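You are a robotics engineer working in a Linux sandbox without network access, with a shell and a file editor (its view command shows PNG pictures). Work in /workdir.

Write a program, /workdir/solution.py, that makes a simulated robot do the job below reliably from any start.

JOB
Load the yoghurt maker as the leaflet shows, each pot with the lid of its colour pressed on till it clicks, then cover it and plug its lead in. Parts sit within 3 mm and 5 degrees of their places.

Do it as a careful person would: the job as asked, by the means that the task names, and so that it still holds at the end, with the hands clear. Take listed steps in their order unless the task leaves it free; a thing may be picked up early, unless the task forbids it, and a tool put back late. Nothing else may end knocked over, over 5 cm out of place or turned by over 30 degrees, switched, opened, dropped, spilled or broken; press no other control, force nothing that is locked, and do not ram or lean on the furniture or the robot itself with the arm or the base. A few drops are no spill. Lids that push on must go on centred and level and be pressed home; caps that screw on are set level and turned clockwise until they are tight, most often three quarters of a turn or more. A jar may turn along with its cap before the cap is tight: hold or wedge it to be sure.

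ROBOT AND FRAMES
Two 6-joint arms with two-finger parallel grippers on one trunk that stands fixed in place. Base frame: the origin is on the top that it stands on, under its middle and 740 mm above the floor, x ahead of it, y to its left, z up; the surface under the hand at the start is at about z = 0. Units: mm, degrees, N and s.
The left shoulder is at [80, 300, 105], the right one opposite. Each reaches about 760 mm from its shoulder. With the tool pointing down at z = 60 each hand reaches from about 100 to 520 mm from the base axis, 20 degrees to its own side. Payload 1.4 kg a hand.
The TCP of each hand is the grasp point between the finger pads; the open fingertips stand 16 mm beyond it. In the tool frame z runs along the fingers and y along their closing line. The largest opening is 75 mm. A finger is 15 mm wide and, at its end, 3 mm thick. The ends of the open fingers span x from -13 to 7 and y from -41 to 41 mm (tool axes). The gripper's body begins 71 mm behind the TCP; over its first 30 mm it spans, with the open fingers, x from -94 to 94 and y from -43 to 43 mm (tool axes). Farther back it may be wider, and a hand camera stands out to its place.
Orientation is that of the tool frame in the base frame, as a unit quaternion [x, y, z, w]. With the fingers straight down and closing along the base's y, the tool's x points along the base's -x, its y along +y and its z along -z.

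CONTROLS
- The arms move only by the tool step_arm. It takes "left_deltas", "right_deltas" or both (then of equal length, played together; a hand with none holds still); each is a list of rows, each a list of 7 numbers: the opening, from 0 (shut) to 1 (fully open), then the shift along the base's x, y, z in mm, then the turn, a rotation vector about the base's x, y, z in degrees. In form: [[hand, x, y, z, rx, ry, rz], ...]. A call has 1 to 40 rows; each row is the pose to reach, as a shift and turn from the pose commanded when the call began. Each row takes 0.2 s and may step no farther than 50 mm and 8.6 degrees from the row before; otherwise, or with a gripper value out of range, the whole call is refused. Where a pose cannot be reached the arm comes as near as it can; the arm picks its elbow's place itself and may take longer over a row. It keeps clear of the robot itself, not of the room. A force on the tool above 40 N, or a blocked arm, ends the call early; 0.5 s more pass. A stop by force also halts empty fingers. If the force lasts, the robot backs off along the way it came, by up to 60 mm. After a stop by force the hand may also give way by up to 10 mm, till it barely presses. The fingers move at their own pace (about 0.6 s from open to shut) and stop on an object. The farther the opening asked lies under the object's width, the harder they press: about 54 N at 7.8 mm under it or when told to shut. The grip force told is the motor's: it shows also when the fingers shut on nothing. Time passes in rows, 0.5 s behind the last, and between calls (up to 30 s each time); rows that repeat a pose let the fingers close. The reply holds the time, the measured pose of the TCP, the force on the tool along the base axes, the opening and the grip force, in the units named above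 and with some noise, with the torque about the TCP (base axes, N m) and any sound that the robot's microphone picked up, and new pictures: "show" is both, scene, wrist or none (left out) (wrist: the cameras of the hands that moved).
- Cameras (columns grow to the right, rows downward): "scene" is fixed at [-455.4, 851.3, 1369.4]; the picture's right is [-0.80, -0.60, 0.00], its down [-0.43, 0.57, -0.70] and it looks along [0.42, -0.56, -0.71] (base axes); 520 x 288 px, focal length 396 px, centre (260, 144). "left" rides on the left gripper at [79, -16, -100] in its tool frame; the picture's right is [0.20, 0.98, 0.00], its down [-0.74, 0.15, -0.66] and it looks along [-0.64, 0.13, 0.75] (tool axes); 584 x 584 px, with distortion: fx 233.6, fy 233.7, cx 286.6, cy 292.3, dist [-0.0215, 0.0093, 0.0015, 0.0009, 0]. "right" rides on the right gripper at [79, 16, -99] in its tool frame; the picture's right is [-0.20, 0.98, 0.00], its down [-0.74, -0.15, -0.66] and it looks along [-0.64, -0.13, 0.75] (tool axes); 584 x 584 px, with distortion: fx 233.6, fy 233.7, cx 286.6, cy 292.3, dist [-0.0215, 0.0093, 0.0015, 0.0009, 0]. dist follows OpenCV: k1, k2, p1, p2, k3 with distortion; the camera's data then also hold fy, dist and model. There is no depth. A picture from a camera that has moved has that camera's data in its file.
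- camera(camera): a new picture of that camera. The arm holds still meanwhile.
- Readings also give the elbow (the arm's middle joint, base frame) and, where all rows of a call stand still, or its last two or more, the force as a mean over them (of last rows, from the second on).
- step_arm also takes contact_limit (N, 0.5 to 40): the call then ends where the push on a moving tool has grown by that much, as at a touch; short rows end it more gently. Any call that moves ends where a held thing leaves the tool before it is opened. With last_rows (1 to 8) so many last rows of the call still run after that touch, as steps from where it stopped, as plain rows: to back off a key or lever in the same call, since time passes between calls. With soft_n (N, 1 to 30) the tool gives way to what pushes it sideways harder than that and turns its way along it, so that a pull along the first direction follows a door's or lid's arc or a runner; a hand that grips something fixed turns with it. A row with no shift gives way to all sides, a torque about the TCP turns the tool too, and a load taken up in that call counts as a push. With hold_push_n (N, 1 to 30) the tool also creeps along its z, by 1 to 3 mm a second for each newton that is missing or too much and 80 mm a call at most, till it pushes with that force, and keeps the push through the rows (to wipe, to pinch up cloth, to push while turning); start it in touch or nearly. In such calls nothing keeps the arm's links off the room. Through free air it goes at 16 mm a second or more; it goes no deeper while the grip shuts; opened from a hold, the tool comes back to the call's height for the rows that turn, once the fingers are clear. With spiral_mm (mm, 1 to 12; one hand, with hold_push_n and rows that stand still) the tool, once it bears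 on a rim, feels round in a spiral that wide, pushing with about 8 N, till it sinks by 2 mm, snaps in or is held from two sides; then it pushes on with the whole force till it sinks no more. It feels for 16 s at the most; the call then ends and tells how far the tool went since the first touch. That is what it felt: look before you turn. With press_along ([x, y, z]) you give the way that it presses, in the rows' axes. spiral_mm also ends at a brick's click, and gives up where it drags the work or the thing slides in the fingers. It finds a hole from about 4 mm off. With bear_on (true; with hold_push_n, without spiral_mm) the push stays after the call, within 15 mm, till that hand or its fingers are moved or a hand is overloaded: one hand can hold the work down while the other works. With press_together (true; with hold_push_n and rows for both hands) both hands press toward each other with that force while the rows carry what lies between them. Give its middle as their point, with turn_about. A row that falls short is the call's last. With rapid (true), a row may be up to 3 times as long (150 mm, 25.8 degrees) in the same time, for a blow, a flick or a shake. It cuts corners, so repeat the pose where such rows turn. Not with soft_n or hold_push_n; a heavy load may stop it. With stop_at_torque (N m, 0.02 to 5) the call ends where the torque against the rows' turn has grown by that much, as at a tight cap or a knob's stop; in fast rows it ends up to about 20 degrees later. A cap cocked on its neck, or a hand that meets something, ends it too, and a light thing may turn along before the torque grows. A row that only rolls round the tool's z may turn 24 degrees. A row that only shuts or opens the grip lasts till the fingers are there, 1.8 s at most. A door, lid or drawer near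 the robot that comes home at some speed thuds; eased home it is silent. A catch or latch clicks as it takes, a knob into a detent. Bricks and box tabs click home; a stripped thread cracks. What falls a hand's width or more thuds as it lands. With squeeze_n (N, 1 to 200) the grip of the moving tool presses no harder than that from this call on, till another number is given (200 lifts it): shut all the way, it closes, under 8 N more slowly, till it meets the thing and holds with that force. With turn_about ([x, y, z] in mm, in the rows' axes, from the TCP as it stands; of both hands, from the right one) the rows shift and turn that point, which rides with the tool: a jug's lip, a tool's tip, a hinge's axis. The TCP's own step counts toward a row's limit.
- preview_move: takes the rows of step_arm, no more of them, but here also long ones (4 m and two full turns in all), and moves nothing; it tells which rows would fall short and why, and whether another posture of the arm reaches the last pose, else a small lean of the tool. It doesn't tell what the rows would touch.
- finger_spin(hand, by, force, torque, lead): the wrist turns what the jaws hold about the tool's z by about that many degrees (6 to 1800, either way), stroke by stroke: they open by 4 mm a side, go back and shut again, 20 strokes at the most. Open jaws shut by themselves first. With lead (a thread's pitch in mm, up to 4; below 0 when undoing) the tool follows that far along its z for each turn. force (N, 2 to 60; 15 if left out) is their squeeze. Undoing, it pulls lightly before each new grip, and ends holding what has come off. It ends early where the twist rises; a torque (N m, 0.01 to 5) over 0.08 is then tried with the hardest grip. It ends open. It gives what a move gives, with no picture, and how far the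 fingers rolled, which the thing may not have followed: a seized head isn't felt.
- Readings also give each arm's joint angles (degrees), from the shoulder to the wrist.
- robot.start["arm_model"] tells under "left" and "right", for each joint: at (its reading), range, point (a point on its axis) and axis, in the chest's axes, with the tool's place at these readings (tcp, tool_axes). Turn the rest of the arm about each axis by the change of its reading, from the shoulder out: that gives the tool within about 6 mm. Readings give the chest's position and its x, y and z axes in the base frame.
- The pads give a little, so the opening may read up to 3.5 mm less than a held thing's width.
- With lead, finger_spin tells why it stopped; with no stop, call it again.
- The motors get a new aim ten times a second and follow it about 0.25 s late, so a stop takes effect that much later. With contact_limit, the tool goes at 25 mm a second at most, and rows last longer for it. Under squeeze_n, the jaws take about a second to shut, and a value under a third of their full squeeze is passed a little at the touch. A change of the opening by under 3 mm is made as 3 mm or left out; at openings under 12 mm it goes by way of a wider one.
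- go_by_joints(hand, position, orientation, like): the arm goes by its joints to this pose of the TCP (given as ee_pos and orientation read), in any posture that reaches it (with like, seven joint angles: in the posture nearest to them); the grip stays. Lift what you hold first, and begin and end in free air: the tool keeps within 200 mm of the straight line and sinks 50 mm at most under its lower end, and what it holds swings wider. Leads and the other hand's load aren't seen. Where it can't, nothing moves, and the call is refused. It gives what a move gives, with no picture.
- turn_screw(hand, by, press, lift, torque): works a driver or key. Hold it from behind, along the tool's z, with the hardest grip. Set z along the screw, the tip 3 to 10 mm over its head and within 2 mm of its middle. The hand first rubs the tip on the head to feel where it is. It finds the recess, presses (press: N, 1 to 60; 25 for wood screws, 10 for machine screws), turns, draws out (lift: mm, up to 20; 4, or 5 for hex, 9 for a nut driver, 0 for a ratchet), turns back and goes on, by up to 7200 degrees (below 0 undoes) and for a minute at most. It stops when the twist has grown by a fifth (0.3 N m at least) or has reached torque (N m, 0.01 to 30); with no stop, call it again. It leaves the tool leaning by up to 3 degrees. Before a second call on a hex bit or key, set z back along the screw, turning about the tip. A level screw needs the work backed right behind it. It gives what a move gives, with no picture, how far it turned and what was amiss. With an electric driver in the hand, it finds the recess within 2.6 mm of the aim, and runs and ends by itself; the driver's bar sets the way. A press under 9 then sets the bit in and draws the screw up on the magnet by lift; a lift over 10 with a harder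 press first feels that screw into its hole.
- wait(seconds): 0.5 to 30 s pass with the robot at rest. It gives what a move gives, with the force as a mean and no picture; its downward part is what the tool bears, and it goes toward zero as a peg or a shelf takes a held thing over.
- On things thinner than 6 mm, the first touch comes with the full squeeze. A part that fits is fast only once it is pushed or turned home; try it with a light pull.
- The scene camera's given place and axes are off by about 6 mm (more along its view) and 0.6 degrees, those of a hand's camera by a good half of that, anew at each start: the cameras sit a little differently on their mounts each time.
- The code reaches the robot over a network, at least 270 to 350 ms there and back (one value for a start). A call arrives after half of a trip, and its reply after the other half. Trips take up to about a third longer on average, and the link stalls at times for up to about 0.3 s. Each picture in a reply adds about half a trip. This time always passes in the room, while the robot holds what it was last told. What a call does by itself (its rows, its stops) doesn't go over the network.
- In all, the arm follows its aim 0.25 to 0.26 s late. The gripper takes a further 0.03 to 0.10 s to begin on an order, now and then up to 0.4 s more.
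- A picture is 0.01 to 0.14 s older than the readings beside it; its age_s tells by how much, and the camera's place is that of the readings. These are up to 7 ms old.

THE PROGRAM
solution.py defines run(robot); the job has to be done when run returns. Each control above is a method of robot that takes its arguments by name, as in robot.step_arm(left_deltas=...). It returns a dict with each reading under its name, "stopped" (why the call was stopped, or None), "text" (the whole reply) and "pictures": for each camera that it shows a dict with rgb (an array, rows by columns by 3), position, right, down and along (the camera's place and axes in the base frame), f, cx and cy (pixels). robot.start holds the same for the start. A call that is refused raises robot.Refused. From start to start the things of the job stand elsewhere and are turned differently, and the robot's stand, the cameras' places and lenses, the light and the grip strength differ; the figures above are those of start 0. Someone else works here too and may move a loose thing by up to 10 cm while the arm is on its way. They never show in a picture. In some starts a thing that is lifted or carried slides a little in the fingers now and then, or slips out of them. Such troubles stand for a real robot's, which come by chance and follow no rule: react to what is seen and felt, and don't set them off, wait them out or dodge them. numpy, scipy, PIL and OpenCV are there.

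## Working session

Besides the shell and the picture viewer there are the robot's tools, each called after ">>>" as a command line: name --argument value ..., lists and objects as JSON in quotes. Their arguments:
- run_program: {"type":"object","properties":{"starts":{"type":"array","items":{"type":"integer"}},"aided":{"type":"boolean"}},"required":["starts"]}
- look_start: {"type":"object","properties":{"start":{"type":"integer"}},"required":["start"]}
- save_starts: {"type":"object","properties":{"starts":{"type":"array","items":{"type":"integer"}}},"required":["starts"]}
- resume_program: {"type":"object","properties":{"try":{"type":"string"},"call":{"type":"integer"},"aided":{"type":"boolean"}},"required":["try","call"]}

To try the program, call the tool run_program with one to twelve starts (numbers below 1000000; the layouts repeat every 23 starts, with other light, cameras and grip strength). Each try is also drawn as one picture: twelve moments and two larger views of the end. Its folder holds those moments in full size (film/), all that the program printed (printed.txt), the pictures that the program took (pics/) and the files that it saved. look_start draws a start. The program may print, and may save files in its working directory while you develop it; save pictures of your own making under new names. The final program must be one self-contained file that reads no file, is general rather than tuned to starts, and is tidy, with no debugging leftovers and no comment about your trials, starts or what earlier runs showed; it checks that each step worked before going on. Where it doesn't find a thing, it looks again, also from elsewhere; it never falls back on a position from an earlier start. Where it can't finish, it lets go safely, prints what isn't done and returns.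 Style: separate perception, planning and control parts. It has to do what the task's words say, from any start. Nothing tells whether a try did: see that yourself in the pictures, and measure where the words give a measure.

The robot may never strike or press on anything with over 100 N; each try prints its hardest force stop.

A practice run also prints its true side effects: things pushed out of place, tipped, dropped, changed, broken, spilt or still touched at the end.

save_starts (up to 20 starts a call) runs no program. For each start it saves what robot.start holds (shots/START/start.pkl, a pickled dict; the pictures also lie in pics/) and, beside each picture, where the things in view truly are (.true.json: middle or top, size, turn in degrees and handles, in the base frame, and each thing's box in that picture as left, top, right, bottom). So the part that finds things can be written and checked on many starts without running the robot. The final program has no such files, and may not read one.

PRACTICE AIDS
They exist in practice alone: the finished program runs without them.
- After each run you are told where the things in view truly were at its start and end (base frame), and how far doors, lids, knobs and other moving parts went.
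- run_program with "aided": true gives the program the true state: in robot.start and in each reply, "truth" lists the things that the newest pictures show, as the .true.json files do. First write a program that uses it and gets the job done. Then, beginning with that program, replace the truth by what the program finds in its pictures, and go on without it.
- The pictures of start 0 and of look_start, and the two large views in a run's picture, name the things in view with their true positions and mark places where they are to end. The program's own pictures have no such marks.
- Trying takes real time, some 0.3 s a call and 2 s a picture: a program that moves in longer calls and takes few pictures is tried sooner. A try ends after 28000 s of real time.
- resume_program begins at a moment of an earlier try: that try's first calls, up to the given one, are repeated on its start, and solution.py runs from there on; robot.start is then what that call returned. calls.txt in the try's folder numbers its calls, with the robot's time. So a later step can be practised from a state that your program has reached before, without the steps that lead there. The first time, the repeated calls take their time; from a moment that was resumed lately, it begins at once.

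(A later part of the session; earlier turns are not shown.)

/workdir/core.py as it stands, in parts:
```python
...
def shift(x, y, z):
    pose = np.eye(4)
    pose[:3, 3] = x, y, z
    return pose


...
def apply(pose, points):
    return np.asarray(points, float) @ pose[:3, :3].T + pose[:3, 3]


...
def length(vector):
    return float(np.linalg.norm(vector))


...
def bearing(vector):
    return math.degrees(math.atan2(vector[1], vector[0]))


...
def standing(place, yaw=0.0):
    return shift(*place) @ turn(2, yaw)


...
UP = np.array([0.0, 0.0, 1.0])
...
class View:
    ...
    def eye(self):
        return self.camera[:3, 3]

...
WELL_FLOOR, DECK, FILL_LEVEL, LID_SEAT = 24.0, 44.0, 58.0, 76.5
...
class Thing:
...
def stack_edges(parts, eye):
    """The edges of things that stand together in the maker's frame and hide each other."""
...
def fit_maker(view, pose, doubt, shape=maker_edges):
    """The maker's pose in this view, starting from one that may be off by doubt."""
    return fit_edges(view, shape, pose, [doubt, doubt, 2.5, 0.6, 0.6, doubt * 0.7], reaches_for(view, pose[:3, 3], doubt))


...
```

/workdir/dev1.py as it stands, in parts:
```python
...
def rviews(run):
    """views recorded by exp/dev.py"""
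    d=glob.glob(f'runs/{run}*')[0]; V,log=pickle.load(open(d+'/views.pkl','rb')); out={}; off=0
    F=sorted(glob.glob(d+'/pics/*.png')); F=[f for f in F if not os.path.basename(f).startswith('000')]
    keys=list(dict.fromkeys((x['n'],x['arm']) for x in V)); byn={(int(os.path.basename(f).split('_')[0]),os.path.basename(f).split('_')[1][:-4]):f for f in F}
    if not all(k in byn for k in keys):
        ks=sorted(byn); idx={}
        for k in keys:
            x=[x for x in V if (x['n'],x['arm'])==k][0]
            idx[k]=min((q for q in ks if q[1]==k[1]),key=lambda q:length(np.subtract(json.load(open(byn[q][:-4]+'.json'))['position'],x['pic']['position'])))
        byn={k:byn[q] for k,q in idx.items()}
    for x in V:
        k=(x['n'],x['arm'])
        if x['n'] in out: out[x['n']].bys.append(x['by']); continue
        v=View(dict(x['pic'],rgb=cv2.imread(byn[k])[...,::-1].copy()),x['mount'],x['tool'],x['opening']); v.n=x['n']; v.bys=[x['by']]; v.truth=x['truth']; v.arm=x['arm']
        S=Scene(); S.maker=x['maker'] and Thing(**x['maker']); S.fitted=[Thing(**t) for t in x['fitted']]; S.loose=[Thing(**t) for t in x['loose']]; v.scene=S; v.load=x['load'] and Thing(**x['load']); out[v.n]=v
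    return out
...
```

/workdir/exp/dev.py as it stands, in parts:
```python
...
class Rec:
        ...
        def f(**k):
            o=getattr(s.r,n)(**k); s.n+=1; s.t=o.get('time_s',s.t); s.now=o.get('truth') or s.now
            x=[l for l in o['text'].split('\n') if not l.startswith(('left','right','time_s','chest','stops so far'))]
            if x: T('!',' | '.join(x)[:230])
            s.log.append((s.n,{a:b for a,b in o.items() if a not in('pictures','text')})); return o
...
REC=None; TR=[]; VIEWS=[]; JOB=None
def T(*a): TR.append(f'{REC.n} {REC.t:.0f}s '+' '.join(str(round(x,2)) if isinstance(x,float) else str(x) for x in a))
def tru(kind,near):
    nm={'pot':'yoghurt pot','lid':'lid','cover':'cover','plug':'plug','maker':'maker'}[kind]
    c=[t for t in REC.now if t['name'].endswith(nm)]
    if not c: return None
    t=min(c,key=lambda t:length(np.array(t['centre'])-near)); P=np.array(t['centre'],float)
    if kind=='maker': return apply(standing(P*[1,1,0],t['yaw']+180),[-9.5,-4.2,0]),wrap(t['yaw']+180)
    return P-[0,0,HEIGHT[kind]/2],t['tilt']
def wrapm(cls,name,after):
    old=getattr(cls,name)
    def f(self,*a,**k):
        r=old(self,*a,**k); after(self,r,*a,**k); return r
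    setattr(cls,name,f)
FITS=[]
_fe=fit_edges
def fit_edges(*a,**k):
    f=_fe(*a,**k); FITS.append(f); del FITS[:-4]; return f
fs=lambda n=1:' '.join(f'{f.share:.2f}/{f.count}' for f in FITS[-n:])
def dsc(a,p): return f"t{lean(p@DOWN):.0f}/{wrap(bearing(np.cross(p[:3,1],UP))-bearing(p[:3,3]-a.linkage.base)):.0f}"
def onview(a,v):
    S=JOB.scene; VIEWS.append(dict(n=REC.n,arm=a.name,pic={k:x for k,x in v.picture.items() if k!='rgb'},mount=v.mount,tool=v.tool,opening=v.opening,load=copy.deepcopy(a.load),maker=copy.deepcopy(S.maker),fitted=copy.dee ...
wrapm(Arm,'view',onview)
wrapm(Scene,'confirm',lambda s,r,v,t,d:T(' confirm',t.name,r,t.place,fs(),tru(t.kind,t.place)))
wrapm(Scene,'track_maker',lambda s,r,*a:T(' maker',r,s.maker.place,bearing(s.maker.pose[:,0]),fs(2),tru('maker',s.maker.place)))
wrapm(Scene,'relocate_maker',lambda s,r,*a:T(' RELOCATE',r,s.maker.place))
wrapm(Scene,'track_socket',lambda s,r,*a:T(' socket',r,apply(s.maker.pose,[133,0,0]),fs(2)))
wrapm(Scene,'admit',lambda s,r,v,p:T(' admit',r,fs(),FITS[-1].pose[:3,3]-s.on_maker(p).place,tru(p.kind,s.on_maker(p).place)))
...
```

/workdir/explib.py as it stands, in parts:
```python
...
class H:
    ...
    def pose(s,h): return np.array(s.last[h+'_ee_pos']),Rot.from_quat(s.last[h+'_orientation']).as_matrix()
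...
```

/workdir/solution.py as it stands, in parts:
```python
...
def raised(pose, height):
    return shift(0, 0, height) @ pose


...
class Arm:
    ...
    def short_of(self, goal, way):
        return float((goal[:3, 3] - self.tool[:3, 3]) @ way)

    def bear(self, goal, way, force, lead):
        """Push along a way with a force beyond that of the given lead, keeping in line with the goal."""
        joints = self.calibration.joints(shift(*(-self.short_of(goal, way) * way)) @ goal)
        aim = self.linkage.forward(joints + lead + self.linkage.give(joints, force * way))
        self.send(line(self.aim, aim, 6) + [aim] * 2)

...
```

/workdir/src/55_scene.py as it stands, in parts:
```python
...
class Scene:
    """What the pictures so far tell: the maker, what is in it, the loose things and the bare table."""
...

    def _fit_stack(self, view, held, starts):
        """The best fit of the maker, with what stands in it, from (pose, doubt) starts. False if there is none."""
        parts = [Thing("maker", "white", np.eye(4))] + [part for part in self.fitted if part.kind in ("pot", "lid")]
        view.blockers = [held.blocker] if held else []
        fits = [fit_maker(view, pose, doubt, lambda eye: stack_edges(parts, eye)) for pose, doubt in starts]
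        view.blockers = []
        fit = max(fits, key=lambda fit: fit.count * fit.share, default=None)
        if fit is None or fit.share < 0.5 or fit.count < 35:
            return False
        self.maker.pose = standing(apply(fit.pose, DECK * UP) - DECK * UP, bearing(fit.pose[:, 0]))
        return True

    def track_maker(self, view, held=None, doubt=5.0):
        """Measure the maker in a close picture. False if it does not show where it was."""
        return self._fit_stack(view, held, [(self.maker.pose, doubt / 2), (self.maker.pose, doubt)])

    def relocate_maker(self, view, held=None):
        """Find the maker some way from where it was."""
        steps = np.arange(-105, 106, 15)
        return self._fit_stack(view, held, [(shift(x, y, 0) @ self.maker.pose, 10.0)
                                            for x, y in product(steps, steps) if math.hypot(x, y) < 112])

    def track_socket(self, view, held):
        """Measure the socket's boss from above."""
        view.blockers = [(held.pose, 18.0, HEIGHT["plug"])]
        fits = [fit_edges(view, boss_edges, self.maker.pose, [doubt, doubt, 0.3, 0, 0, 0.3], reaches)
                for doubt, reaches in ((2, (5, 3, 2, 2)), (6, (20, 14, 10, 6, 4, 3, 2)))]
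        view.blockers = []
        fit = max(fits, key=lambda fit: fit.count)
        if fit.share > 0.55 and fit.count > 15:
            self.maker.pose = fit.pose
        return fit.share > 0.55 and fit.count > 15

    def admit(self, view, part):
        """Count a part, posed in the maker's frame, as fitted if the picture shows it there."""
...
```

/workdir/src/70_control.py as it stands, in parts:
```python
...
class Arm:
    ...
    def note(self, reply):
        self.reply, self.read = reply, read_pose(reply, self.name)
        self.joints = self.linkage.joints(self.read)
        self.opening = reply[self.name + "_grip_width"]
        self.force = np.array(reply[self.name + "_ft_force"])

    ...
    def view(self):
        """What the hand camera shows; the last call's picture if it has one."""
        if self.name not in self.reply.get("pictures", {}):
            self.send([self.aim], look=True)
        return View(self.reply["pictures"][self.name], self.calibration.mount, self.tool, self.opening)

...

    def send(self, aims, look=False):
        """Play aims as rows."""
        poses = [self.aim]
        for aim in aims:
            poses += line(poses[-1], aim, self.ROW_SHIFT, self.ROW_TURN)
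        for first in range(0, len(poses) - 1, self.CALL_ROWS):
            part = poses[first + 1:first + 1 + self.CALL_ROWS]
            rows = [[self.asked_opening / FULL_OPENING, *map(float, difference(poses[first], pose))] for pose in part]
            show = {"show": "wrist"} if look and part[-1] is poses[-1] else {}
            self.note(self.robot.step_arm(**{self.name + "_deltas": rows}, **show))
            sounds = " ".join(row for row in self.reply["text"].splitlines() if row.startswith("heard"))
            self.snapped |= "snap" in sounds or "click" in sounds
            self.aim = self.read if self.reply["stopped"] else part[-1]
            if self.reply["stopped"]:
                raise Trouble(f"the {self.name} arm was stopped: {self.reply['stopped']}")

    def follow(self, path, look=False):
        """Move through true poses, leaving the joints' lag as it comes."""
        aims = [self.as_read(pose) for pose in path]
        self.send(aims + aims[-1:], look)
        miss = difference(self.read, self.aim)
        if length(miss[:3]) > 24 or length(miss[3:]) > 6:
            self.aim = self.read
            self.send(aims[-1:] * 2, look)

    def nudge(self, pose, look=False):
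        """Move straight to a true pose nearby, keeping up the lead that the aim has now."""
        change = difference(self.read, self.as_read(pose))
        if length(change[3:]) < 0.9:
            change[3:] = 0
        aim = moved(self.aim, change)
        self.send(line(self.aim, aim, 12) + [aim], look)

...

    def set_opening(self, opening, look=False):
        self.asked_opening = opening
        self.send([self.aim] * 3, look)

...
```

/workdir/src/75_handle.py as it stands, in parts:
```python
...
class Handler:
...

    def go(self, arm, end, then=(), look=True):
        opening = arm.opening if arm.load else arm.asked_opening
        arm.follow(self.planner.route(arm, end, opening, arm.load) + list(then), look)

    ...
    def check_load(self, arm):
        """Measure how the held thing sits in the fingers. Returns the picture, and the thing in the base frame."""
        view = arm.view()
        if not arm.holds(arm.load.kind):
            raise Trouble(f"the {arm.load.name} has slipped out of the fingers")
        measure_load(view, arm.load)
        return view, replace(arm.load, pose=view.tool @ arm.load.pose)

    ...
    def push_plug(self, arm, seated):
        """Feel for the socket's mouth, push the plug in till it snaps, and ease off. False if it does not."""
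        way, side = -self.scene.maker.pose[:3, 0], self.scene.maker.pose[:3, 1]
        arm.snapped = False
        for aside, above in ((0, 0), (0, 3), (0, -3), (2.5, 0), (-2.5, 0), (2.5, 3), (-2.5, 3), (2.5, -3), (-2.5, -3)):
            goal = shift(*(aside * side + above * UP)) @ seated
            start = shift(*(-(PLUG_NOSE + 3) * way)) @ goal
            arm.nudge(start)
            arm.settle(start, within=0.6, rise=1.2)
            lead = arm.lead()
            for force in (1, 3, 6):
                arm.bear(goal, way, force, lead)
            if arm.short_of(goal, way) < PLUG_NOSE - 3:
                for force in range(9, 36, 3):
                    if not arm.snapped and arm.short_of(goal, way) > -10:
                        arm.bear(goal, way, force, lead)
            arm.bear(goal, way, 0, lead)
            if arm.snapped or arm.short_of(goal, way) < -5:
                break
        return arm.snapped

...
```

```bash
cd /workdir && python3 - <<'E'
import re
p='src/55_scene.py'; s=open(p).read()
a=s.index("    def _fit_stack("); b=s.index("    def track_socket(")
s=s[:a]+'''    def track_maker(self, view, held=None, doubt=5.0):
        """Measure the maker, with what stands in it, in a close picture. False if it does not show."""
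        parts = [Thing("maker", "white", np.eye(4))] + [part for part in self.fitted if part.kind in ("pot", "lid")]

        def best(fits):
            return max(fits, key=lambda fit: fit.count * fit.share)

        def fit_from(x, y, doubt):
            return fit_maker(view, shift(x, y, 0) @ self.maker.pose, doubt, lambda eye: stack_edges(parts, eye))

        view.blockers = [held.blocker] if held else []
        fit = best([fit_from(0, 0, doubt / 2), fit_from(0, 0, doubt)])
        if fit.share < 0.57:    # it may have been moved
            steps = range(-105, 106, 15)
            fit = best([fit] + [fit_from(x, y, 10) for x, y in product(steps, steps) if math.hypot(x, y) < 112])
        view.blockers = []
        if fit.share < 0.43 or fit.count < 35:
            return False
        self.maker.pose = standing(apply(fit.pose, DECK * UP) - DECK * UP, bearing(fit.pose[:, 0]))
        return True

'''+s[b:]
open(p,'w').write(s)
p='src/75_handle.py'; s=open(p).read()
s=s.replace('''        view = arm.view()
        if not (self.scene.track_maker(view, held, doubt) or self.scene.relocate_maker(view, held)):
''','''        if not self.scene.track_maker(arm.view(), held, doubt):
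''')
s=s.replace("def go(self, arm, end, then=(), look=True):","def go(self, arm, end, then=()):").replace("+ list(then), look)","+ list(then))").replace(", look=False)",")").replace(", look=True)",")")
open(p,'w').write(s)
p='src/70_control.py'; s=open(p).read()
s=s.replace('''"""What the hand camera shows; the last call's picture if it has one."""''','''"""What the hand camera shows. Pictures lag, so each is taken in a call of its own, with the arm at rest."""''')
s=s.replace("def follow(self, path, look=False)","def follow(self, path)").replace("aims[-1:], look)","aims[-1:])").replace("aims[-1:] * 2, look)","aims[-1:] * 2)")
s=s.replace("def nudge(self, pose, look=False)","def nudge(self, pose)").replace("+ [aim], look)","+ [aim])").replace("def set_opening(self, opening, look=False)","def set_opening(self, opening)").replace("[self.aim] * 3, look)","[self.aim] * 3)")
s=s.replace('''            show = {"show": "wrist"} if look and part[-1] is poses[-1] else {}
            self.note(self.robot.step_arm(**{self.name + "_deltas": rows}, **show))''','''            self.note(self.robot.step_arm(**{self.name + "_deltas": rows}, show="wrist" if look else "none"))''')
open(p,'w').write(s)
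p='exp/dev.py'; s=open(p).read()
s=s.replace("wrapm(Scene,'relocate_maker',lambda s,r,*a:T(' RELOCATE',r,s.maker.place))\n","")
s=s.replace("def onview(a,v):\n","def onview(a,v):\n    if len(REC.log)>1 and a.name+'_ee_pos' in REC.log[-2][1]:\n        d=length(np.subtract(REC.log[-1][1][a.name+'_ee_pos'],REC.log[-2][1][a.name+'_ee_pos']))\n        if d>.5 and (not VIEWS or VIEWS[-1]['n']!=REC.n): T(' drift',d)\n")
s=s.replace("def fit_edges(*a,**k):\n    f=_fe(*a,**k); FITS.append(f); del FITS[:-4]; return f","def fit_edges(*a,**k):\n    f=_fe(*a,**k); FITS.append(f); del FITS[:-400]; return f")
s=s.replace("wrapm(Scene,'track_maker',lambda s,r,*a:T(' maker',r,s.maker.place,bearing(s.maker.pose[:,0]),fs(2),tru('maker',s.maker.place)))","""_tm=Scene.track_maker
def tm(s,*a):
    del FITS[:]; r=_tm(s,*a); f=max(FITS,key=lambda f:f.count*f.share); T(' maker',r,s.maker.place,bearing(s.maker.pose[:,0]),f'{f.share:.2f}/{f.count} n{len(FITS)}',tru('maker',s.maker.place)); return r
Scene.track_maker=tm""")
open(p,'w').write(s)
E
grep -n "look" src/7*.py src/80*.py | head -20; sed -n '/STEP 16/,$p' runs/022_start1/trace.txt | cut -c1-220
```

```text
src/70_control.py:46:            self.send([self.aim], look=True)
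src/70_control.py:52:    def send(self, aims, look=False):
src/70_control.py:60:            self.note(self.robot.step_arm(**{self.name + "_deltas": rows}, show="wrist" if look else "none"))
src/75_handle.py:22:        """Go to a pose at the height of travel, with the other arm out of the way, and look."""
src/75_handle.py:34:    def look_at(self, place, arm=None):
src/75_handle.py:35:        view = self.travel(*self.planner.lookout(place, arm), FULL_OPENING)
src/75_handle.py:86:        """Open the fingers, rise from the thing and look."""
src/75_handle.py:130:        self.look_at(lid.place, arm)
src/75_handle.py:133:        """Measure the maker from where the hand is; if it has been moved, look for it."""
src/80_job.py:60:            self.handler.look_at(*places.pop(0))
src/80_job.py:90:        self.handler.look_at(self.find_plug().place)
438 873s STEP 16 put_cover_on () cpu55
438 873s plan 1 fit right cover [550.5  28.2   0. ] t40/0 [ 355.3 -305.6   44.8] 3.24
439 880s  confirm cover True [545.5  31.4   5. ] 1.00/42 (array([544.,  38.,   0.]), 0)
439 880s plan 1 fit right cover [545.5  31.4   5. ] t35/0 [ 355.3 -305.6   44.8] 3.2
440 883s  confirm cover True [545.   32.    4.7] 0.98/41 (array([544.,  38.,   0.]), 0)
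447 893s  sink -2.93 off [-0.5  0. ] F [4.4 3.8 1. ]
450 898s  load [-1.2 -0.1 72. ] pitch 34.47 lean 0.57 [535.4  23.5  56.6] 1.00/26 1.00/26 w 31.1 (array([534.,  31.,  52.]), 0)
451 903s  load [-1.1 -0.1 71.9] pitch 34.39 lean 0.65 [ 353.7 -306.7  117.3] 1.00/26 1.00/26 w 31.1 (array([ 355., -301.,  116.]), 0)
451 903s  maker True [ 357.5 -305.3   -0.5] 89.9 0.56/271 0.56/270 (array([ 357.2, -302.5,    0. ]), 90.0)
452 906s  load [-1.1 -0.1 72. ] pitch 34.36 lean 1.65 [ 351.3 -305.8  111.9] 0.96/25 0.96/25 w 31.1 (array([ 353., -301.,  110.]), 1)
452 906s  maker True [ 358.  -304.8   -0.2] 90.03 0.57/277 0.58/280 (array([ 357.2, -302.5,    0. ]), 90.0)
457 913s  load [-1.1 -0.1 71.9] pitch 34.31 lean 0.38 [ 358.8 -305.2  102.8] 0.88/23 0.92/24 w 31.1 (array([ 359., -300.,  101.]), 1)
457 913s  maker True [ 357.8 -304.7   -0.1] 90.11 0.62/287 0.62/285 (array([ 357.2, -302.5,    0. ]), 90.0)
467 926s  sink 3.89 off [-2.4  0.1] F [-6.8 -1.9  6.1]
470 931s  admit True 0.82/36 [-2.7 -0.   1.9] (array([ 355., -300.,   44.]), 0)
470 931s STEP 17 plug_in () cpu57
471 937s  confirm plug True [ 276.6 -124.     3.4] 0.86/44 None
472 941s  confirm plug True [ 278.8 -123.2   -0.4] 0.96/45 None
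479 951s  sink 0.75 off [-0.8 -0.2] F [-0.5 -0.6  1. ]
482 955s  load [ 0.5 -0.2  9.6] pitch 3.49 lean 0.3 [ 282.3 -122.8   40.3] 0.80/12 0.87/13 w 18.9 None
483 962s  load [ 0.6 -0.2  9.8] pitch 3.77 lean 0.48 [ 360.5 -122.9   43.4] 0.87/13 0.87/13 w 19.2 None
483 962s  socket True [ 357.2 -173.6   -0.1] 0.76/29 0.76/29
486 966s  load [ 0.9 -0.2 10. ] pitch 4.08 lean 0.48 [ 356.9 -137.2   25.2] 0.73/11 0.38/8 w 19.2 None
486 966s  socket True [ 357.2 -172.5   -0. ] 0.82/33 0.82/33
492 974s  sink -0.19 off [-0.8 -0.5] F [0.5 1.  5.2]
493 975s  load [ 0.9 -0.2 10. ] pitch 4.08 lean 0.31 [ 356.5 -136.1   -0.3] 0.13/2 0.06/1 w 19.2 None
493 975s  socket False [ 357.2 -172.5   -0. ] 0.03/1 0.10/1
497 981s   bear 1 [-1.4 11.6  1.4 -0.4  0.2 -0.1] [-0.5 -0.1 -1.5] False
498 983s   bear 3 [-0.9  8.   1.5 -0.7  0.2 -0. ] [-0.1  4.   1.4] False
499 985s   bear 6 [-0.2  5.9  1.6 -0.1 -0.  -0.5] [1.4 7.  3. ] False
500 986s   bear 9 [ 0.1  1.9  1.6 -0.4 -0.1 -0.5] [-1.5  8.4  1.1] False
501 988s   bear 12 [ 0.8 -0.1  1.7  0.3 -0.2 -1. ] [ 0.5 13.8  4.9] False
502 990s   bear 15 [ 0.8 -2.1  1.4  0.4 -0.2 -1.1] [-1.2 18.3  9.4] False
503 992s   bear 18 [ 1.  -3.2  1.6  1.3 -0.2 -1.3] [-0.5 19.7  8.1] False
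504 993s   bear 21 [ 1.1 -4.   1.8  1.3 -0.1 -1.4] [-4.2 21.5  6.6] False
505 995s   bear 24 [-0.1 -5.9  0.7  1.4  0.1 -1.6] [ 0.1 25.2  8.9] False
506 997s   bear 27 [-0.2 -8.   0.7  1.7  0.2 -1.8] [ 0.8 30.3  7.3] False
507 998s   bear 30 [ 0.4 -9.3  0.6  1.9  0.3 -2. ] [-1.5 34.8  9. ] False
508 1000s   bear 33 [ 0.1 -9.8  0.4  2.1  0.3 -2.1] [-1.3 36.4  9.2] False
509 1005s   bear 0 [ 0.6 -0.   1.7  3.1  0.1  0.1] [1.1 6.2 6.5] False
516 1014s   bear 1 [-0.1 17.4  0.7 -0.7 -0.1 -0.2] [-1.8  0.2 -0.6] False
517 1016s   bear 3 [-1.2  9.4 -0.3 -1.8  0.4 -0.4] [ 0.7  2.4 -0.7] False
518 1018s   bear 6 [-0.9  5.6 -1.5 -0.7  0.  -1. ] [1.1 7.7 1.8] False
519 1020s   bear 9 [-0.3  1.8 -1.4 -0.5  0.4 -1.3] [-1.2 10.5  2. ] False
520 1022s   bear 12 [-0.1  0.2 -0.9  0.3  0.  -1.4] [-0.2 14.1  3.8] False
521 1023s   bear 15 [-0.2 -1.6 -1.3  0.4  0.1 -1.6] [-1.6 16.1  3.5] False
522 1025s ! heard: snap
522 1025s   bear 18 [-0.1 -6.  -1.5  0.1  0.2 -1.4] [ 0.4 18.8  6.1] True
523 1028s   bear 0 [-0.5 -1.4 -1.   1.   0.1 -0.3] [-2.   2.3 -1.7] True
526 1033s  admit True 0.52/25 [-1.8 -0.4  1.3] None
```

```bash
cd /workdir && python3 - <<'E'
p='src/75_handle.py'; s=open(p).read()
s=s.replace('''                    if not arm.snapped and arm.short_of(goal, way) > -10:
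                        arm.bear(goal, way, force, lead)
''','''                    if not arm.snapped and arm.short_of(goal, way) > -10:
                        goal = raised(goal, float(np.clip(arm.force[2] / 6, -1, 1)))
                        arm.bear(goal, way, force, lead)
''')
open(p,'w').write(s)
E
./mk && python3 -c "import ast;ast.parse(open('solution.py').read())"
```

```text
(no output)
```

>>> run_program --starts '[0,7,12,4]' --aided true

```text
start 0: the program ran to its end; ended at 404 s after 219 calls; force stops 0; side effects: none; picture: runs/023_start0/film.png
truly, at the start (base frame, mm): yoghurt maker middle [265.0, -302.0, 26.0], turned -8.0 degrees; plain yoghurt pot middle [523.0, -390.0, 32.0], turned -179.0 degrees; damson yoghurt pot middle [516.0, -531.0, 32.0], turned 77.0 degrees; quince yoghurt pot middle [536.0, -301.0, 32.0], turned -174.0 degrees; damson yoghurt pot middle [256.0, -509.0, 32.0], turned -35.0 degrees; quince yoghurt pot middle [398.0, -483.0, 32.0], turned -178.0 degrees; damson yoghurt pot middle [325.0, -618.0, 32.0], turned -151.0 degrees; quince yoghurt pot middle [450.0, -658.0, 32.0], turned 9.0 degrees; clear cover middle [532.0, 22.0, 42.0], turned -87.0 degrees; white pot lid middle [115.0, -119.0, 8.0], turned 88.0 degrees; purple pot lid middle [136.0, 213.0, 8.0], turned 157.0 degrees; yellow pot lid middle [340.0, -21.0, 8.0], turned 10.0 degrees; purple pot lid middle [272.0, 75.0, 8.0], turned 78.0 degrees; yellow pot lid middle [157.0, -634.0, 8.0], turned 173.0 degrees; purple pot lid middle [459.0, -210.0, 8.0], turned -87.0 degrees; yellow pot lid middle [350.0, 219.0, 8.0], turned -57.0 degrees
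truly, at the end (base frame, mm): yoghurt maker middle [294.0, -295.0, 26.0], turned -102.0 degrees; plain yoghurt pot middle [526.0, -390.0, 32.0], turned -179.0 degrees; damson yoghurt pot middle [516.0, -531.0, 32.0], turned 77.0 degrees; quince yoghurt pot middle [536.0, -301.0, 32.0], turned -174.0 degrees; damson yoghurt pot middle [256.0, -509.0, 32.0], turned -35.0 degrees; quince yoghurt pot middle [398.0, -483.0, 32.0], turned -178.0 degrees; damson yoghurt pot middle [325.0, -618.0, 32.0], turned -151.0 degrees; quince yoghurt pot middle [450.0, -658.0, 32.0], turned 9.0 degrees; clear cover middle [532.0, 22.0, 42.0], turned -87.0 degrees; white pot lid middle [115.0, -119.0, 8.0], turned 88.0 degrees; yellow pot lid middle [340.0, -21.0, 8.0], turned 10.0 degrees; yellow pot lid middle [157.0, -634.0, 8.0], turned 173.0 degrees; purple pot lid middle [459.0, -210.0, 8.0], turned -87.0 degrees; lead plug middle [277.0, -120.0, 8.0], turned 90.0 degrees
128 load_pot ('white', 0) there is no room to fit the white pot in this grip
130 load_pot ('white', 0) there is no room to fit the white pot in this grip
164 load_pot ('white', 0) there is no room to fit the white pot in this grip
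166 load_pot ('white', 0) there is no room to fit the white pot in this grip
201 load_pot ('white', 0) there is no room to fit the white pot in this grip
Could not put a white pot in well 0: there is no room to fit the white pot in this grip.
Not done: put a white pot in well 0; put a purple pot in well 2; put a purple pot in well 4; put a purple pot in well 6; put a yellow pot in well 1; put a yellow pot in well 3; put a yellow pot in well 5; press a white lid on the pot in well 0; press a purple lid on the pot in well 2; press a purple lid on the pot in well 4; press a purple lid on the pot in well 6; press a yellow lid on the pot in well 1; press a yellow lid on the pot in well 3; press a yellow lid on the pot in well 5; put the cover on; plug the lead in.
calls 219 time 403.8 cpu 38

start 7: the program ran to its end; ended at 316 s after 146 calls; force stops 0; side effects: none; picture: runs/023_start7/film.png
truly, at the start (base frame, mm): yoghurt maker middle [396.0, 180.0, 26.0], turned -135.0 degrees; plain yoghurt pot middle [318.0, -160.0, 32.0], turned -103.0 degrees; damson yoghurt pot middle [184.0, 212.0, 32.0], turned 165.0 degrees; quince yoghurt pot middle [221.0, 94.0, 32.0], turned -159.0 degrees; damson yoghurt pot middle [86.0, -82.0, 32.0], turned -55.0 degrees; damson yoghurt pot middle [195.0, -1.0, 32.0], turned -28.0 degrees; quince yoghurt pot middle [304.0, -29.0, 32.0], turned -100.0 degrees; clear cover middle [752.0, 298.0, 42.0], turned -136.0 degrees; white pot lid middle [540.0, 694.0, 8.0], turned -22.0 degrees; purple pot lid middle [593.0, 391.0, 8.0], turned 68.0 degrees; yellow pot lid middle [318.0, 345.0, 8.0], turned -51.0 degrees; purple pot lid middle [651.0, 505.0, 8.0], turned 123.0 degrees; yellow pot lid middle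 [390.0, -78.0, 8.0], turned -95.0 degrees; purple pot lid middle [592.0, 104.0, 8.0], turned -11.0 degrees; yellow pot lid middle [471.0, 499.0, 8.0], turned 29.0 degrees; lead plug middle [464.0, 356.0, 8.0], turned 45.0 degrees
truly, at the end (base frame, mm): yoghurt maker middle [396.0, 180.0, 26.0], turned -135.0 degrees; plain yoghurt pot middle [392.0, 174.0, 56.0], turned -64.0 degrees; damson yoghurt pot middle [342.0, 123.0, 56.0], turned 124.0 degrees; quince yoghurt pot middle [221.0, 94.0, 32.0], turned -159.0 degrees; damson yoghurt pot middle [86.0, -82.0, 32.0], turned -55.0 degrees; damson yoghurt pot middle [373.0, 243.0, 56.0], turned 3.0 degrees; quince yoghurt pot middle [304.0, -29.0, 32.0], turned -100.0 degrees; clear cover middle [752.0, 298.0, 42.0], turned -136.0 degrees; white pot lid middle [540.0, 694.0, 8.0], turned -22.0 degrees; purple pot lid middle [593.0, 391.0, 8.0], turned 68.0 degrees; yellow pot lid middle [318.0, 345.0, 8.0], turned -51.0 degrees; purple pot lid middle [651.0, 505.0, 8.0], turned 123.0 degrees; yellow pot lid middle [390.0, -78.0, 8.0], turned -95.0 degrees; purple pot lid middle [592.0, 104.0, 8.0], turned -11.0 degrees; yellow pot lid middle [471.0, 499.0, 8.0], turned 29.0 degrees; lead plug middle [464.0, 356.0, 8.0], turned 45.0 degrees
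135 load_pot ('purple', 6) the left hand finds no free way
137 load_pot ('purple', 6) the left hand finds no free way
139 load_pot ('purple', 6) the left hand finds no free way
141 load_pot ('purple', 6) the left hand finds no free way
143 load_pot ('purple', 6) the left hand finds no free way
Could not put a purple pot in well 6: the left hand finds no free way.
Not done: put a purple pot in well 6; put a yellow pot in well 1; put a yellow pot in well 3; put a yellow pot in well 5; press a white lid on the pot in well 0; press a purple lid on the pot in well 2; press a purple lid on the pot in well 4; press a purple lid on the pot in well 6; press a yellow lid on the pot in well 1; press a yellow lid on the pot in well 3; press a yellow lid on the pot in well 5; put the cover on; plug the lead in.
calls 146 time 315.9 cpu 47

start 12: the program ran to its end; ended at 935 s after 518 calls; force stops 0; side effects: none; picture: runs/023_start12/film.png
truly, at the start (base frame, mm): yoghurt maker middle [375.0, 252.0, 26.0], turned 89.0 degrees; plain yoghurt pot middle [506.0, 68.0, 32.0], turned 91.0 degrees; damson yoghurt pot middle [174.0, 257.0, 32.0], turned 162.0 degrees; quince yoghurt pot middle [238.0, 43.0, 32.0], turned 152.0 degrees; damson yoghurt pot middle [393.0, 63.0, 32.0], turned -155.0 degrees; quince yoghurt pot middle [88.0, 137.0, 32.0], turned -119.0 degrees; damson yoghurt pot middle [416.0, -188.0, 32.0], turned -125.0 degrees; quince yoghurt pot middle [449.0, -20.0, 32.0], turned 91.0 degrees; clear cover middle [491.0, 586.0, 42.0], turned -87.0 degrees; white pot lid middle [233.0, 635.0, 8.0], turned -91.0 degrees; purple pot lid middle [208.0, 795.0, 8.0], turned -47.0 degrees; yellow pot lid middle [122.0, 501.0, 8.0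], turned -63.0 degrees; purple pot lid middle [5.0, 604.0, 8.0], turned -144.0 degrees; yellow pot lid middle [120.0, -155.0, 8.0], turned 103.0 degrees; purple pot lid middle [298.0, 498.0, 8.0], turned -75.0 degrees; yellow pot lid middle [359.0, 792.0, 8.0], turned -147.0 degrees
truly, at the end (base frame, mm): yoghurt maker middle [379.0, 272.0, 26.0], turned -60.0 degrees; plain yoghurt pot middle [384.0, 267.0, 56.0], turned 112.0 degrees; damson yoghurt pot middle [421.0, 205.0, 56.0], turned 126.0 degrees; quince yoghurt pot middle [88.0, 139.0, 32.0], turned -119.0 degrees; damson yoghurt pot middle [313.0, 266.0, 56.0], turned -77.0 degrees; clear cover middle [491.0, 586.0, 42.0], turned -87.0 degrees; white pot lid middle [233.0, 635.0, 8.0], turned -91.0 degrees; purple pot lid middle [208.0, 795.0, 8.0], turned -47.0 degrees; yellow pot lid middle [122.0, 501.0, 8.0], turned -63.0 degrees; purple pot lid middle [5.0, 604.0, 8.0], turned -144.0 degrees; yellow pot lid middle [120.0, -155.0, 8.0], turned 103.0 degrees; purple pot lid middle [298.0, 498.0, 8.0], turned -75.0 degrees; yellow pot lid middle [359.0, 792.0, 8.0], turned -147.0 degrees; lead plug middle [227.0, 430.0, 8.0], turned 90.0 degrees; black lead middle [569.0, 507.0, 14.0]
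94 face_socket () the left hand finds no free way
161 load_pot ('white', 0) there is no room to fit the white pot in this grip
163 load_pot ('white', 0) there is no room to fit the white pot in this grip
202 load_pot ('white', 0) there is no room to fit the white pot in this grip
204 load_pot ('white', 0) there is no room to fit the white pot in this grip
431 load_pot ('yellow', 3) there is no room to fit the yellow pot in this grip
433 load_pot ('yellow', 3) there is no room to fit the yellow pot in this grip
467 load_pot ('yellow', 3) there is no room to fit the yellow pot in this grip
469 load_pot ('yellow', 3) there is no room to fit the yellow pot in this grip
502 load_pot ('yellow', 3) there is no room to fit the yellow pot in this grip
Could not put a yellow pot in well 3: there is no room to fit the yellow pot in this grip.
Not done: put a yellow pot in well 3; put a yellow pot in well 5; press a white lid on the pot in well 0; press a purple lid on the pot in well 2; press a purple lid on the pot in well 4; press a purple lid on the pot in well 6; press a yellow lid on the pot in well 1; press a yellow lid on the pot in well 3; press a yellow lid on the pot in well 5; put the cover on; plug the lead in.
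calls 518 time 934.8 cpu 57

start 4: the program ran to its end; ended at 770 s after 187 calls; force stops 0; side effects: none; picture: runs/023_start4/film.png
truly, at the start (base frame, mm): yoghurt maker middle [352.0, -292.0, 26.0], turned -90.0 degrees; plain yoghurt pot middle [170.0, -315.0, 32.0], turned 54.0 degrees; damson yoghurt pot middle [165.0, -687.0, 32.0], turned 104.0 degrees; quince yoghurt pot middle [252.0, -481.0, 32.0], turned -87.0 degrees; damson yoghurt pot middle [509.0, -620.0, 32.0], turned -8.0 degrees; quince yoghurt pot middle [137.0, -503.0, 32.0], turned 89.0 degrees; damson yoghurt pot middle [555.0, -540.0, 32.0], turned -72.0 degrees; quince yoghurt pot middle [471.0, -469.0, 32.0], turned -76.0 degrees; clear cover middle [556.0, 63.0, 42.0], turned -94.0 degrees; white pot lid middle [355.0, 71.0, 8.0], turned -74.0 degrees; purple pot lid middle [168.0, -33.0, 8.0], turned 158.0 degrees; yellow pot lid middle [274.0, -55.0, 8.0], turned -116.0 degrees; purple pot lid middle [149.0, -127.0, 8.0], turned -153.0 degrees; yellow pot lid middle [361.0, -688.0, 8.0], turned 153.0 degrees; purple pot lid middle [328.0, 227.0, 8.0], turned -125.0 degrees; yellow pot lid middle [142.0, 118.0, 8.0], turned -148.0 degrees
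truly, at the end (base frame, mm): yoghurt maker middle [352.0, -292.0, 26.0], turned -90.0 degrees; plain yoghurt pot middle [170.0, -315.0, 32.0], turned 54.0 degrees; damson yoghurt pot middle [165.0, -687.0, 32.0], turned 104.0 degrees; quince yoghurt pot middle [252.0, -481.0, 32.0], turned -87.0 degrees; damson yoghurt pot middle [509.0, -620.0, 32.0], turned -8.0 degrees; quince yoghurt pot middle [137.0, -503.0, 32.0], turned 89.0 degrees; damson yoghurt pot middle [555.0, -540.0, 32.0], turned -72.0 degrees; quince yoghurt pot middle [471.0, -469.0, 32.0], turned -76.0 degrees; clear cover middle [556.0, 63.0, 42.0], turned -94.0 degrees; purple pot lid middle [168.0, -33.0, 8.0], turned 158.0 degrees; yellow pot lid middle [274.0, -55.0, 8.0], turned -116.0 degrees; purple pot lid middle [149.0, -127.0, 8.0], turned -153.0 degrees; yellow pot lid middle [361.0, -688.0, 8.0], turned 153.0 degrees; purple pot lid middle [328.0, 227.0, 8.0], turned -125.0 degrees; yellow pot lid middle [142.0, 118.0, 8.0], turned -148.0 degrees; lead plug middle [277.0, -120.0, 8.0], turned 90.0 degrees
56 load_pot ('white', 0) no white pot is to be found within reach
88 load_pot ('white', 0) no white pot is to be found within reach
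120 load_pot ('white', 0) no white pot is to be found within reach
152 load_pot ('white', 0) no white pot is to be found within reach
184 load_pot ('white', 0) no white pot is to be found within reach
Could not put a white pot in well 0: no white pot is to be found within reach.
Not done: put a white pot in well 0; put a purple pot in well 2; put a purple pot in well 4; put a purple pot in well 6; put a yellow pot in well 1; put a yellow pot in well 3; put a yellow pot in well 5; press a white lid on the pot in well 0; press a purple lid on the pot in well 2; press a purple lid on the pot in well 4; press a purple lid on the pot in well 6; press a yellow lid on the pot in well 1; press a yellow lid on the pot in well 3; press a yellow lid on the pot in well 5; put the cover on; plug the lead in.
calls 187 time 769.7 cpu 128
```

```bash
cd /workdir && cut -c1-200 runs/023_start0/trace.txt | head -60; echo; grep -c drift runs/023*/trace.txt; grep -h drift runs/023*/trace.txt | awk '{print $NF}' | sort -n | tail -20 | tr '\n' ' '
```

```text
0 0s STEP 0 f () cpu1
24 64s survey [ 270.1 -303.2    0. ] [array([ 0.2,  0.2, -0.3,  0.5, -0.2, -1.9,  1. , -0.1,  1. ,  0.2, -0.7]), array([ 0.3,  0.1,  0. , -0.1,  0.4, -3. , -1. ,  0.1, -0.1,  0.1, -0.7])] yli2.1@350,2
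24 64s STEP 1 face_socket () cpu32
24 64s lookout [ 274.5 -122.1    0. ]
26 101s turn -100 [ 274.5 -122.1    0. ] -179.93
28 111s  maker True [ 270.4 -306.3    2.4] 171.48 0.81/198 n2 (array([ 275. , -299.2,    0. ]), 172.0)
30 115s  maker True [ 271.5 -305.5    2. ] 171.63 0.82/192 n2 (array([ 275. , -299.2,    0. ]), 172.0)
36 123s  sink 0.58 off [0.3 0.4] F [-0.4  0.1  1.2]
46 139s  drift 0.59
46 139s  maker True [ 280.2 -295.     2.8] 144.46 0.67/161 n2 (array([ 286.2, -291.2,    0. ]), 144.0)
48 142s  maker True [ 280.6 -294.4    2.5] 144.59 0.74/181 n2 (array([ 286.2, -291.2,    0. ]), 144.0)
50 146s  drift 0.55
50 146s  maker True [ 281.4 -294.3    2.1] 144.3 0.83/191 n2 (array([ 286.2, -291.2,    0. ]), 144.0)
57 156s  sink 0.79 off [ 0.4 -0.2] F [0.4 0.  1. ]
68 173s  drift 0.68
68 173s  maker True [ 286.6 -294.5    2.8] 118.33 0.78/187 n2 (array([ 292.3, -292.3,    0. ]), 119.0)
70 176s  maker True [ 286.5 -293.8    2.5] 118.69 0.76/187 n2 (array([ 292.3, -292.3,    0. ]), 119.0)
72 180s  drift 0.58
72 180s  maker True [ 287.6 -293.3    2. ] 118.63 0.83/190 n2 (array([ 292.3, -292.3,    0. ]), 119.0)
79 190s  sink -0.31 off [-1.3 -0. ] F [1.8 0.1 0.3]
88 204s  drift 0.55
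88 204s  maker True [ 286.  -301.9    3.1] 94.83 0.75/183 n2 (array([ 291. , -301.1,    0. ]), 95.0)
90 207s  maker True [ 286.3 -301.4    2.8] 95.01 0.77/188 n2 (array([ 291. , -301.1,    0. ]), 95.0)
92 211s  maker True [ 287.  -301.     2.3] 94.95 0.77/179 n2 (array([ 291. , -301.1,    0. ]), 95.0)
98 219s  sink 0.74 off [ 0.5 -0.2] F [ 0.4 -0.2  1. ]
107 233s  maker True [ 291.5 -304.7    2.9] 77.82 0.79/193 n2 (array([ 296.1, -305.2,    0. ]), 78.0)
107 233s STEP 2 load_pot ('white', 0) cpu35
107 233s plan 1 fit right white pot [ 520.7 -391.8    0. ] t15/0 [ 291.5 -304.7   26.9] 0.88
109 240s  drift 1.77
109 240s  confirm white pot True [ 522.2 -391.5    2.3] 0.87/55 (array([ 523., -390.,    0.]), 0)
109 240s plan 1 fit right white pot [ 522.2 -391.5    2.3] t15/0 [ 291.5 -304.7   26.9] 0.88
111 244s  drift 0.81
111 244s  confirm white pot True [ 522.8 -389.1    3.8] 0.80/57 (array([ 523., -390.,    0.]), 0)
124 261s  sink -0.27 off [0.  0.1] F [ 3.1 -1.2 -0.3]
128 267s  drift 0.51
128 267s  load [ 4.6 -0.5 29.8] pitch 13.22 lean 1.96 [ 518.5 -388.3   73.4] 0.53/30 0.72/39 w 53.2 (array([ 524., -389.,   62.]), 1)
128 267s TROUBLE load_pot there is no room to fit the white pot in this grip
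130 270s TROUBLE load_pot there is no room to fit the white pot in this grip
135 277s  drift 0.83
135 277s  load [ 4.7 -0.6 29.7] pitch 13.22 lean 1.14 [ 515.2 -387.6   42.8] 0.76/42 0.76/42 w 53.2 (array([ 521., -389.,   32.]), 0)
142 286s  sink -2.16 off [0.2 0.3] F [ 2.1 -0.9  8.5]
146 292s  drift 0.83
146 292s plan 1 fit right white pot [ 519.3 -387.5    0. ] t15/0 [ 291.5 -304.7   26.9] 0.78
148 295s  confirm white pot True [ 523.6 -388.9    3.4] 0.89/57 (array([ 524., -389.,    0.]), 0)
148 295s plan 1 fit right white pot [ 523.6 -388.9    3.4] t15/0 [ 291.5 -304.7   26.9] 0.88
150 299s  confirm white pot True [ 523.5 -390.     4. ] 0.80/57 (array([ 524., -389.,    0.]), 0)
160 312s  sink 0.75 off [-0.2 -0.1] F [ 3.7 -0.7  0.3]
164 318s  drift 1.31
164 318s  load [ 3.9 -0.4 31.9] pitch 14.05 lean 0.79 [ 519.8 -387.9   71.1] 0.53/30 0.65/36 w 52.8 (array([ 526., -390.,   60.]), 0)
164 318s TROUBLE load_pot there is no room to fit the white pot in this grip
166 322s TROUBLE load_pot there is no room to fit the white pot in this grip
170 329s  load [ 4.1 -0.6 31.7] pitch 13.85 lean 0.07 [ 515.2 -388.5   37.1] 0.64/35 0.65/36 w 52.8 (array([ 521., -389.,   25.]), 1)
177 338s  sink -0.05 off [0.1 0.6] F [ 3.3 -0.4  5.1]
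181 344s  drift 0.52
181 344s plan 1 fit right white pot [ 520.6 -388.2    0. ] t15/0 [ 291.5 -304.7   26.9] 0.88
183 347s  confirm white pot True [ 524.4 -389.8    4. ] 0.80/56 (array([ 526., -390.,    0.]), 0)
183 347s plan 1 fit right white pot [ 524.4 -389.8    4. ] t15/0 [ 291.5 -304.7   26.9] 0.98
185 351s  drift 0.51
185 351s  confirm white pot True [ 524.5 -390.6    4.3] 0.80/56 (array([ 526., -390.,    0.]), 0)
197 367s  sink -0.2 off [-0.1 -0. ] F [ 4.4 -1.2 -0.4]

runs/023_start0/trace.txt:15
runs/023_start12/trace.txt:47
runs/023_start4/trace.txt:13
runs/023_start7/trace.txt:10
1.16 1.16 1.19 1.24 1.28 1.31 1.31 1.36 1.44 1.74 1.75 1.77 1.85 1.86 2.2 2.21 2.22 2.22 2.29 3.07 
```

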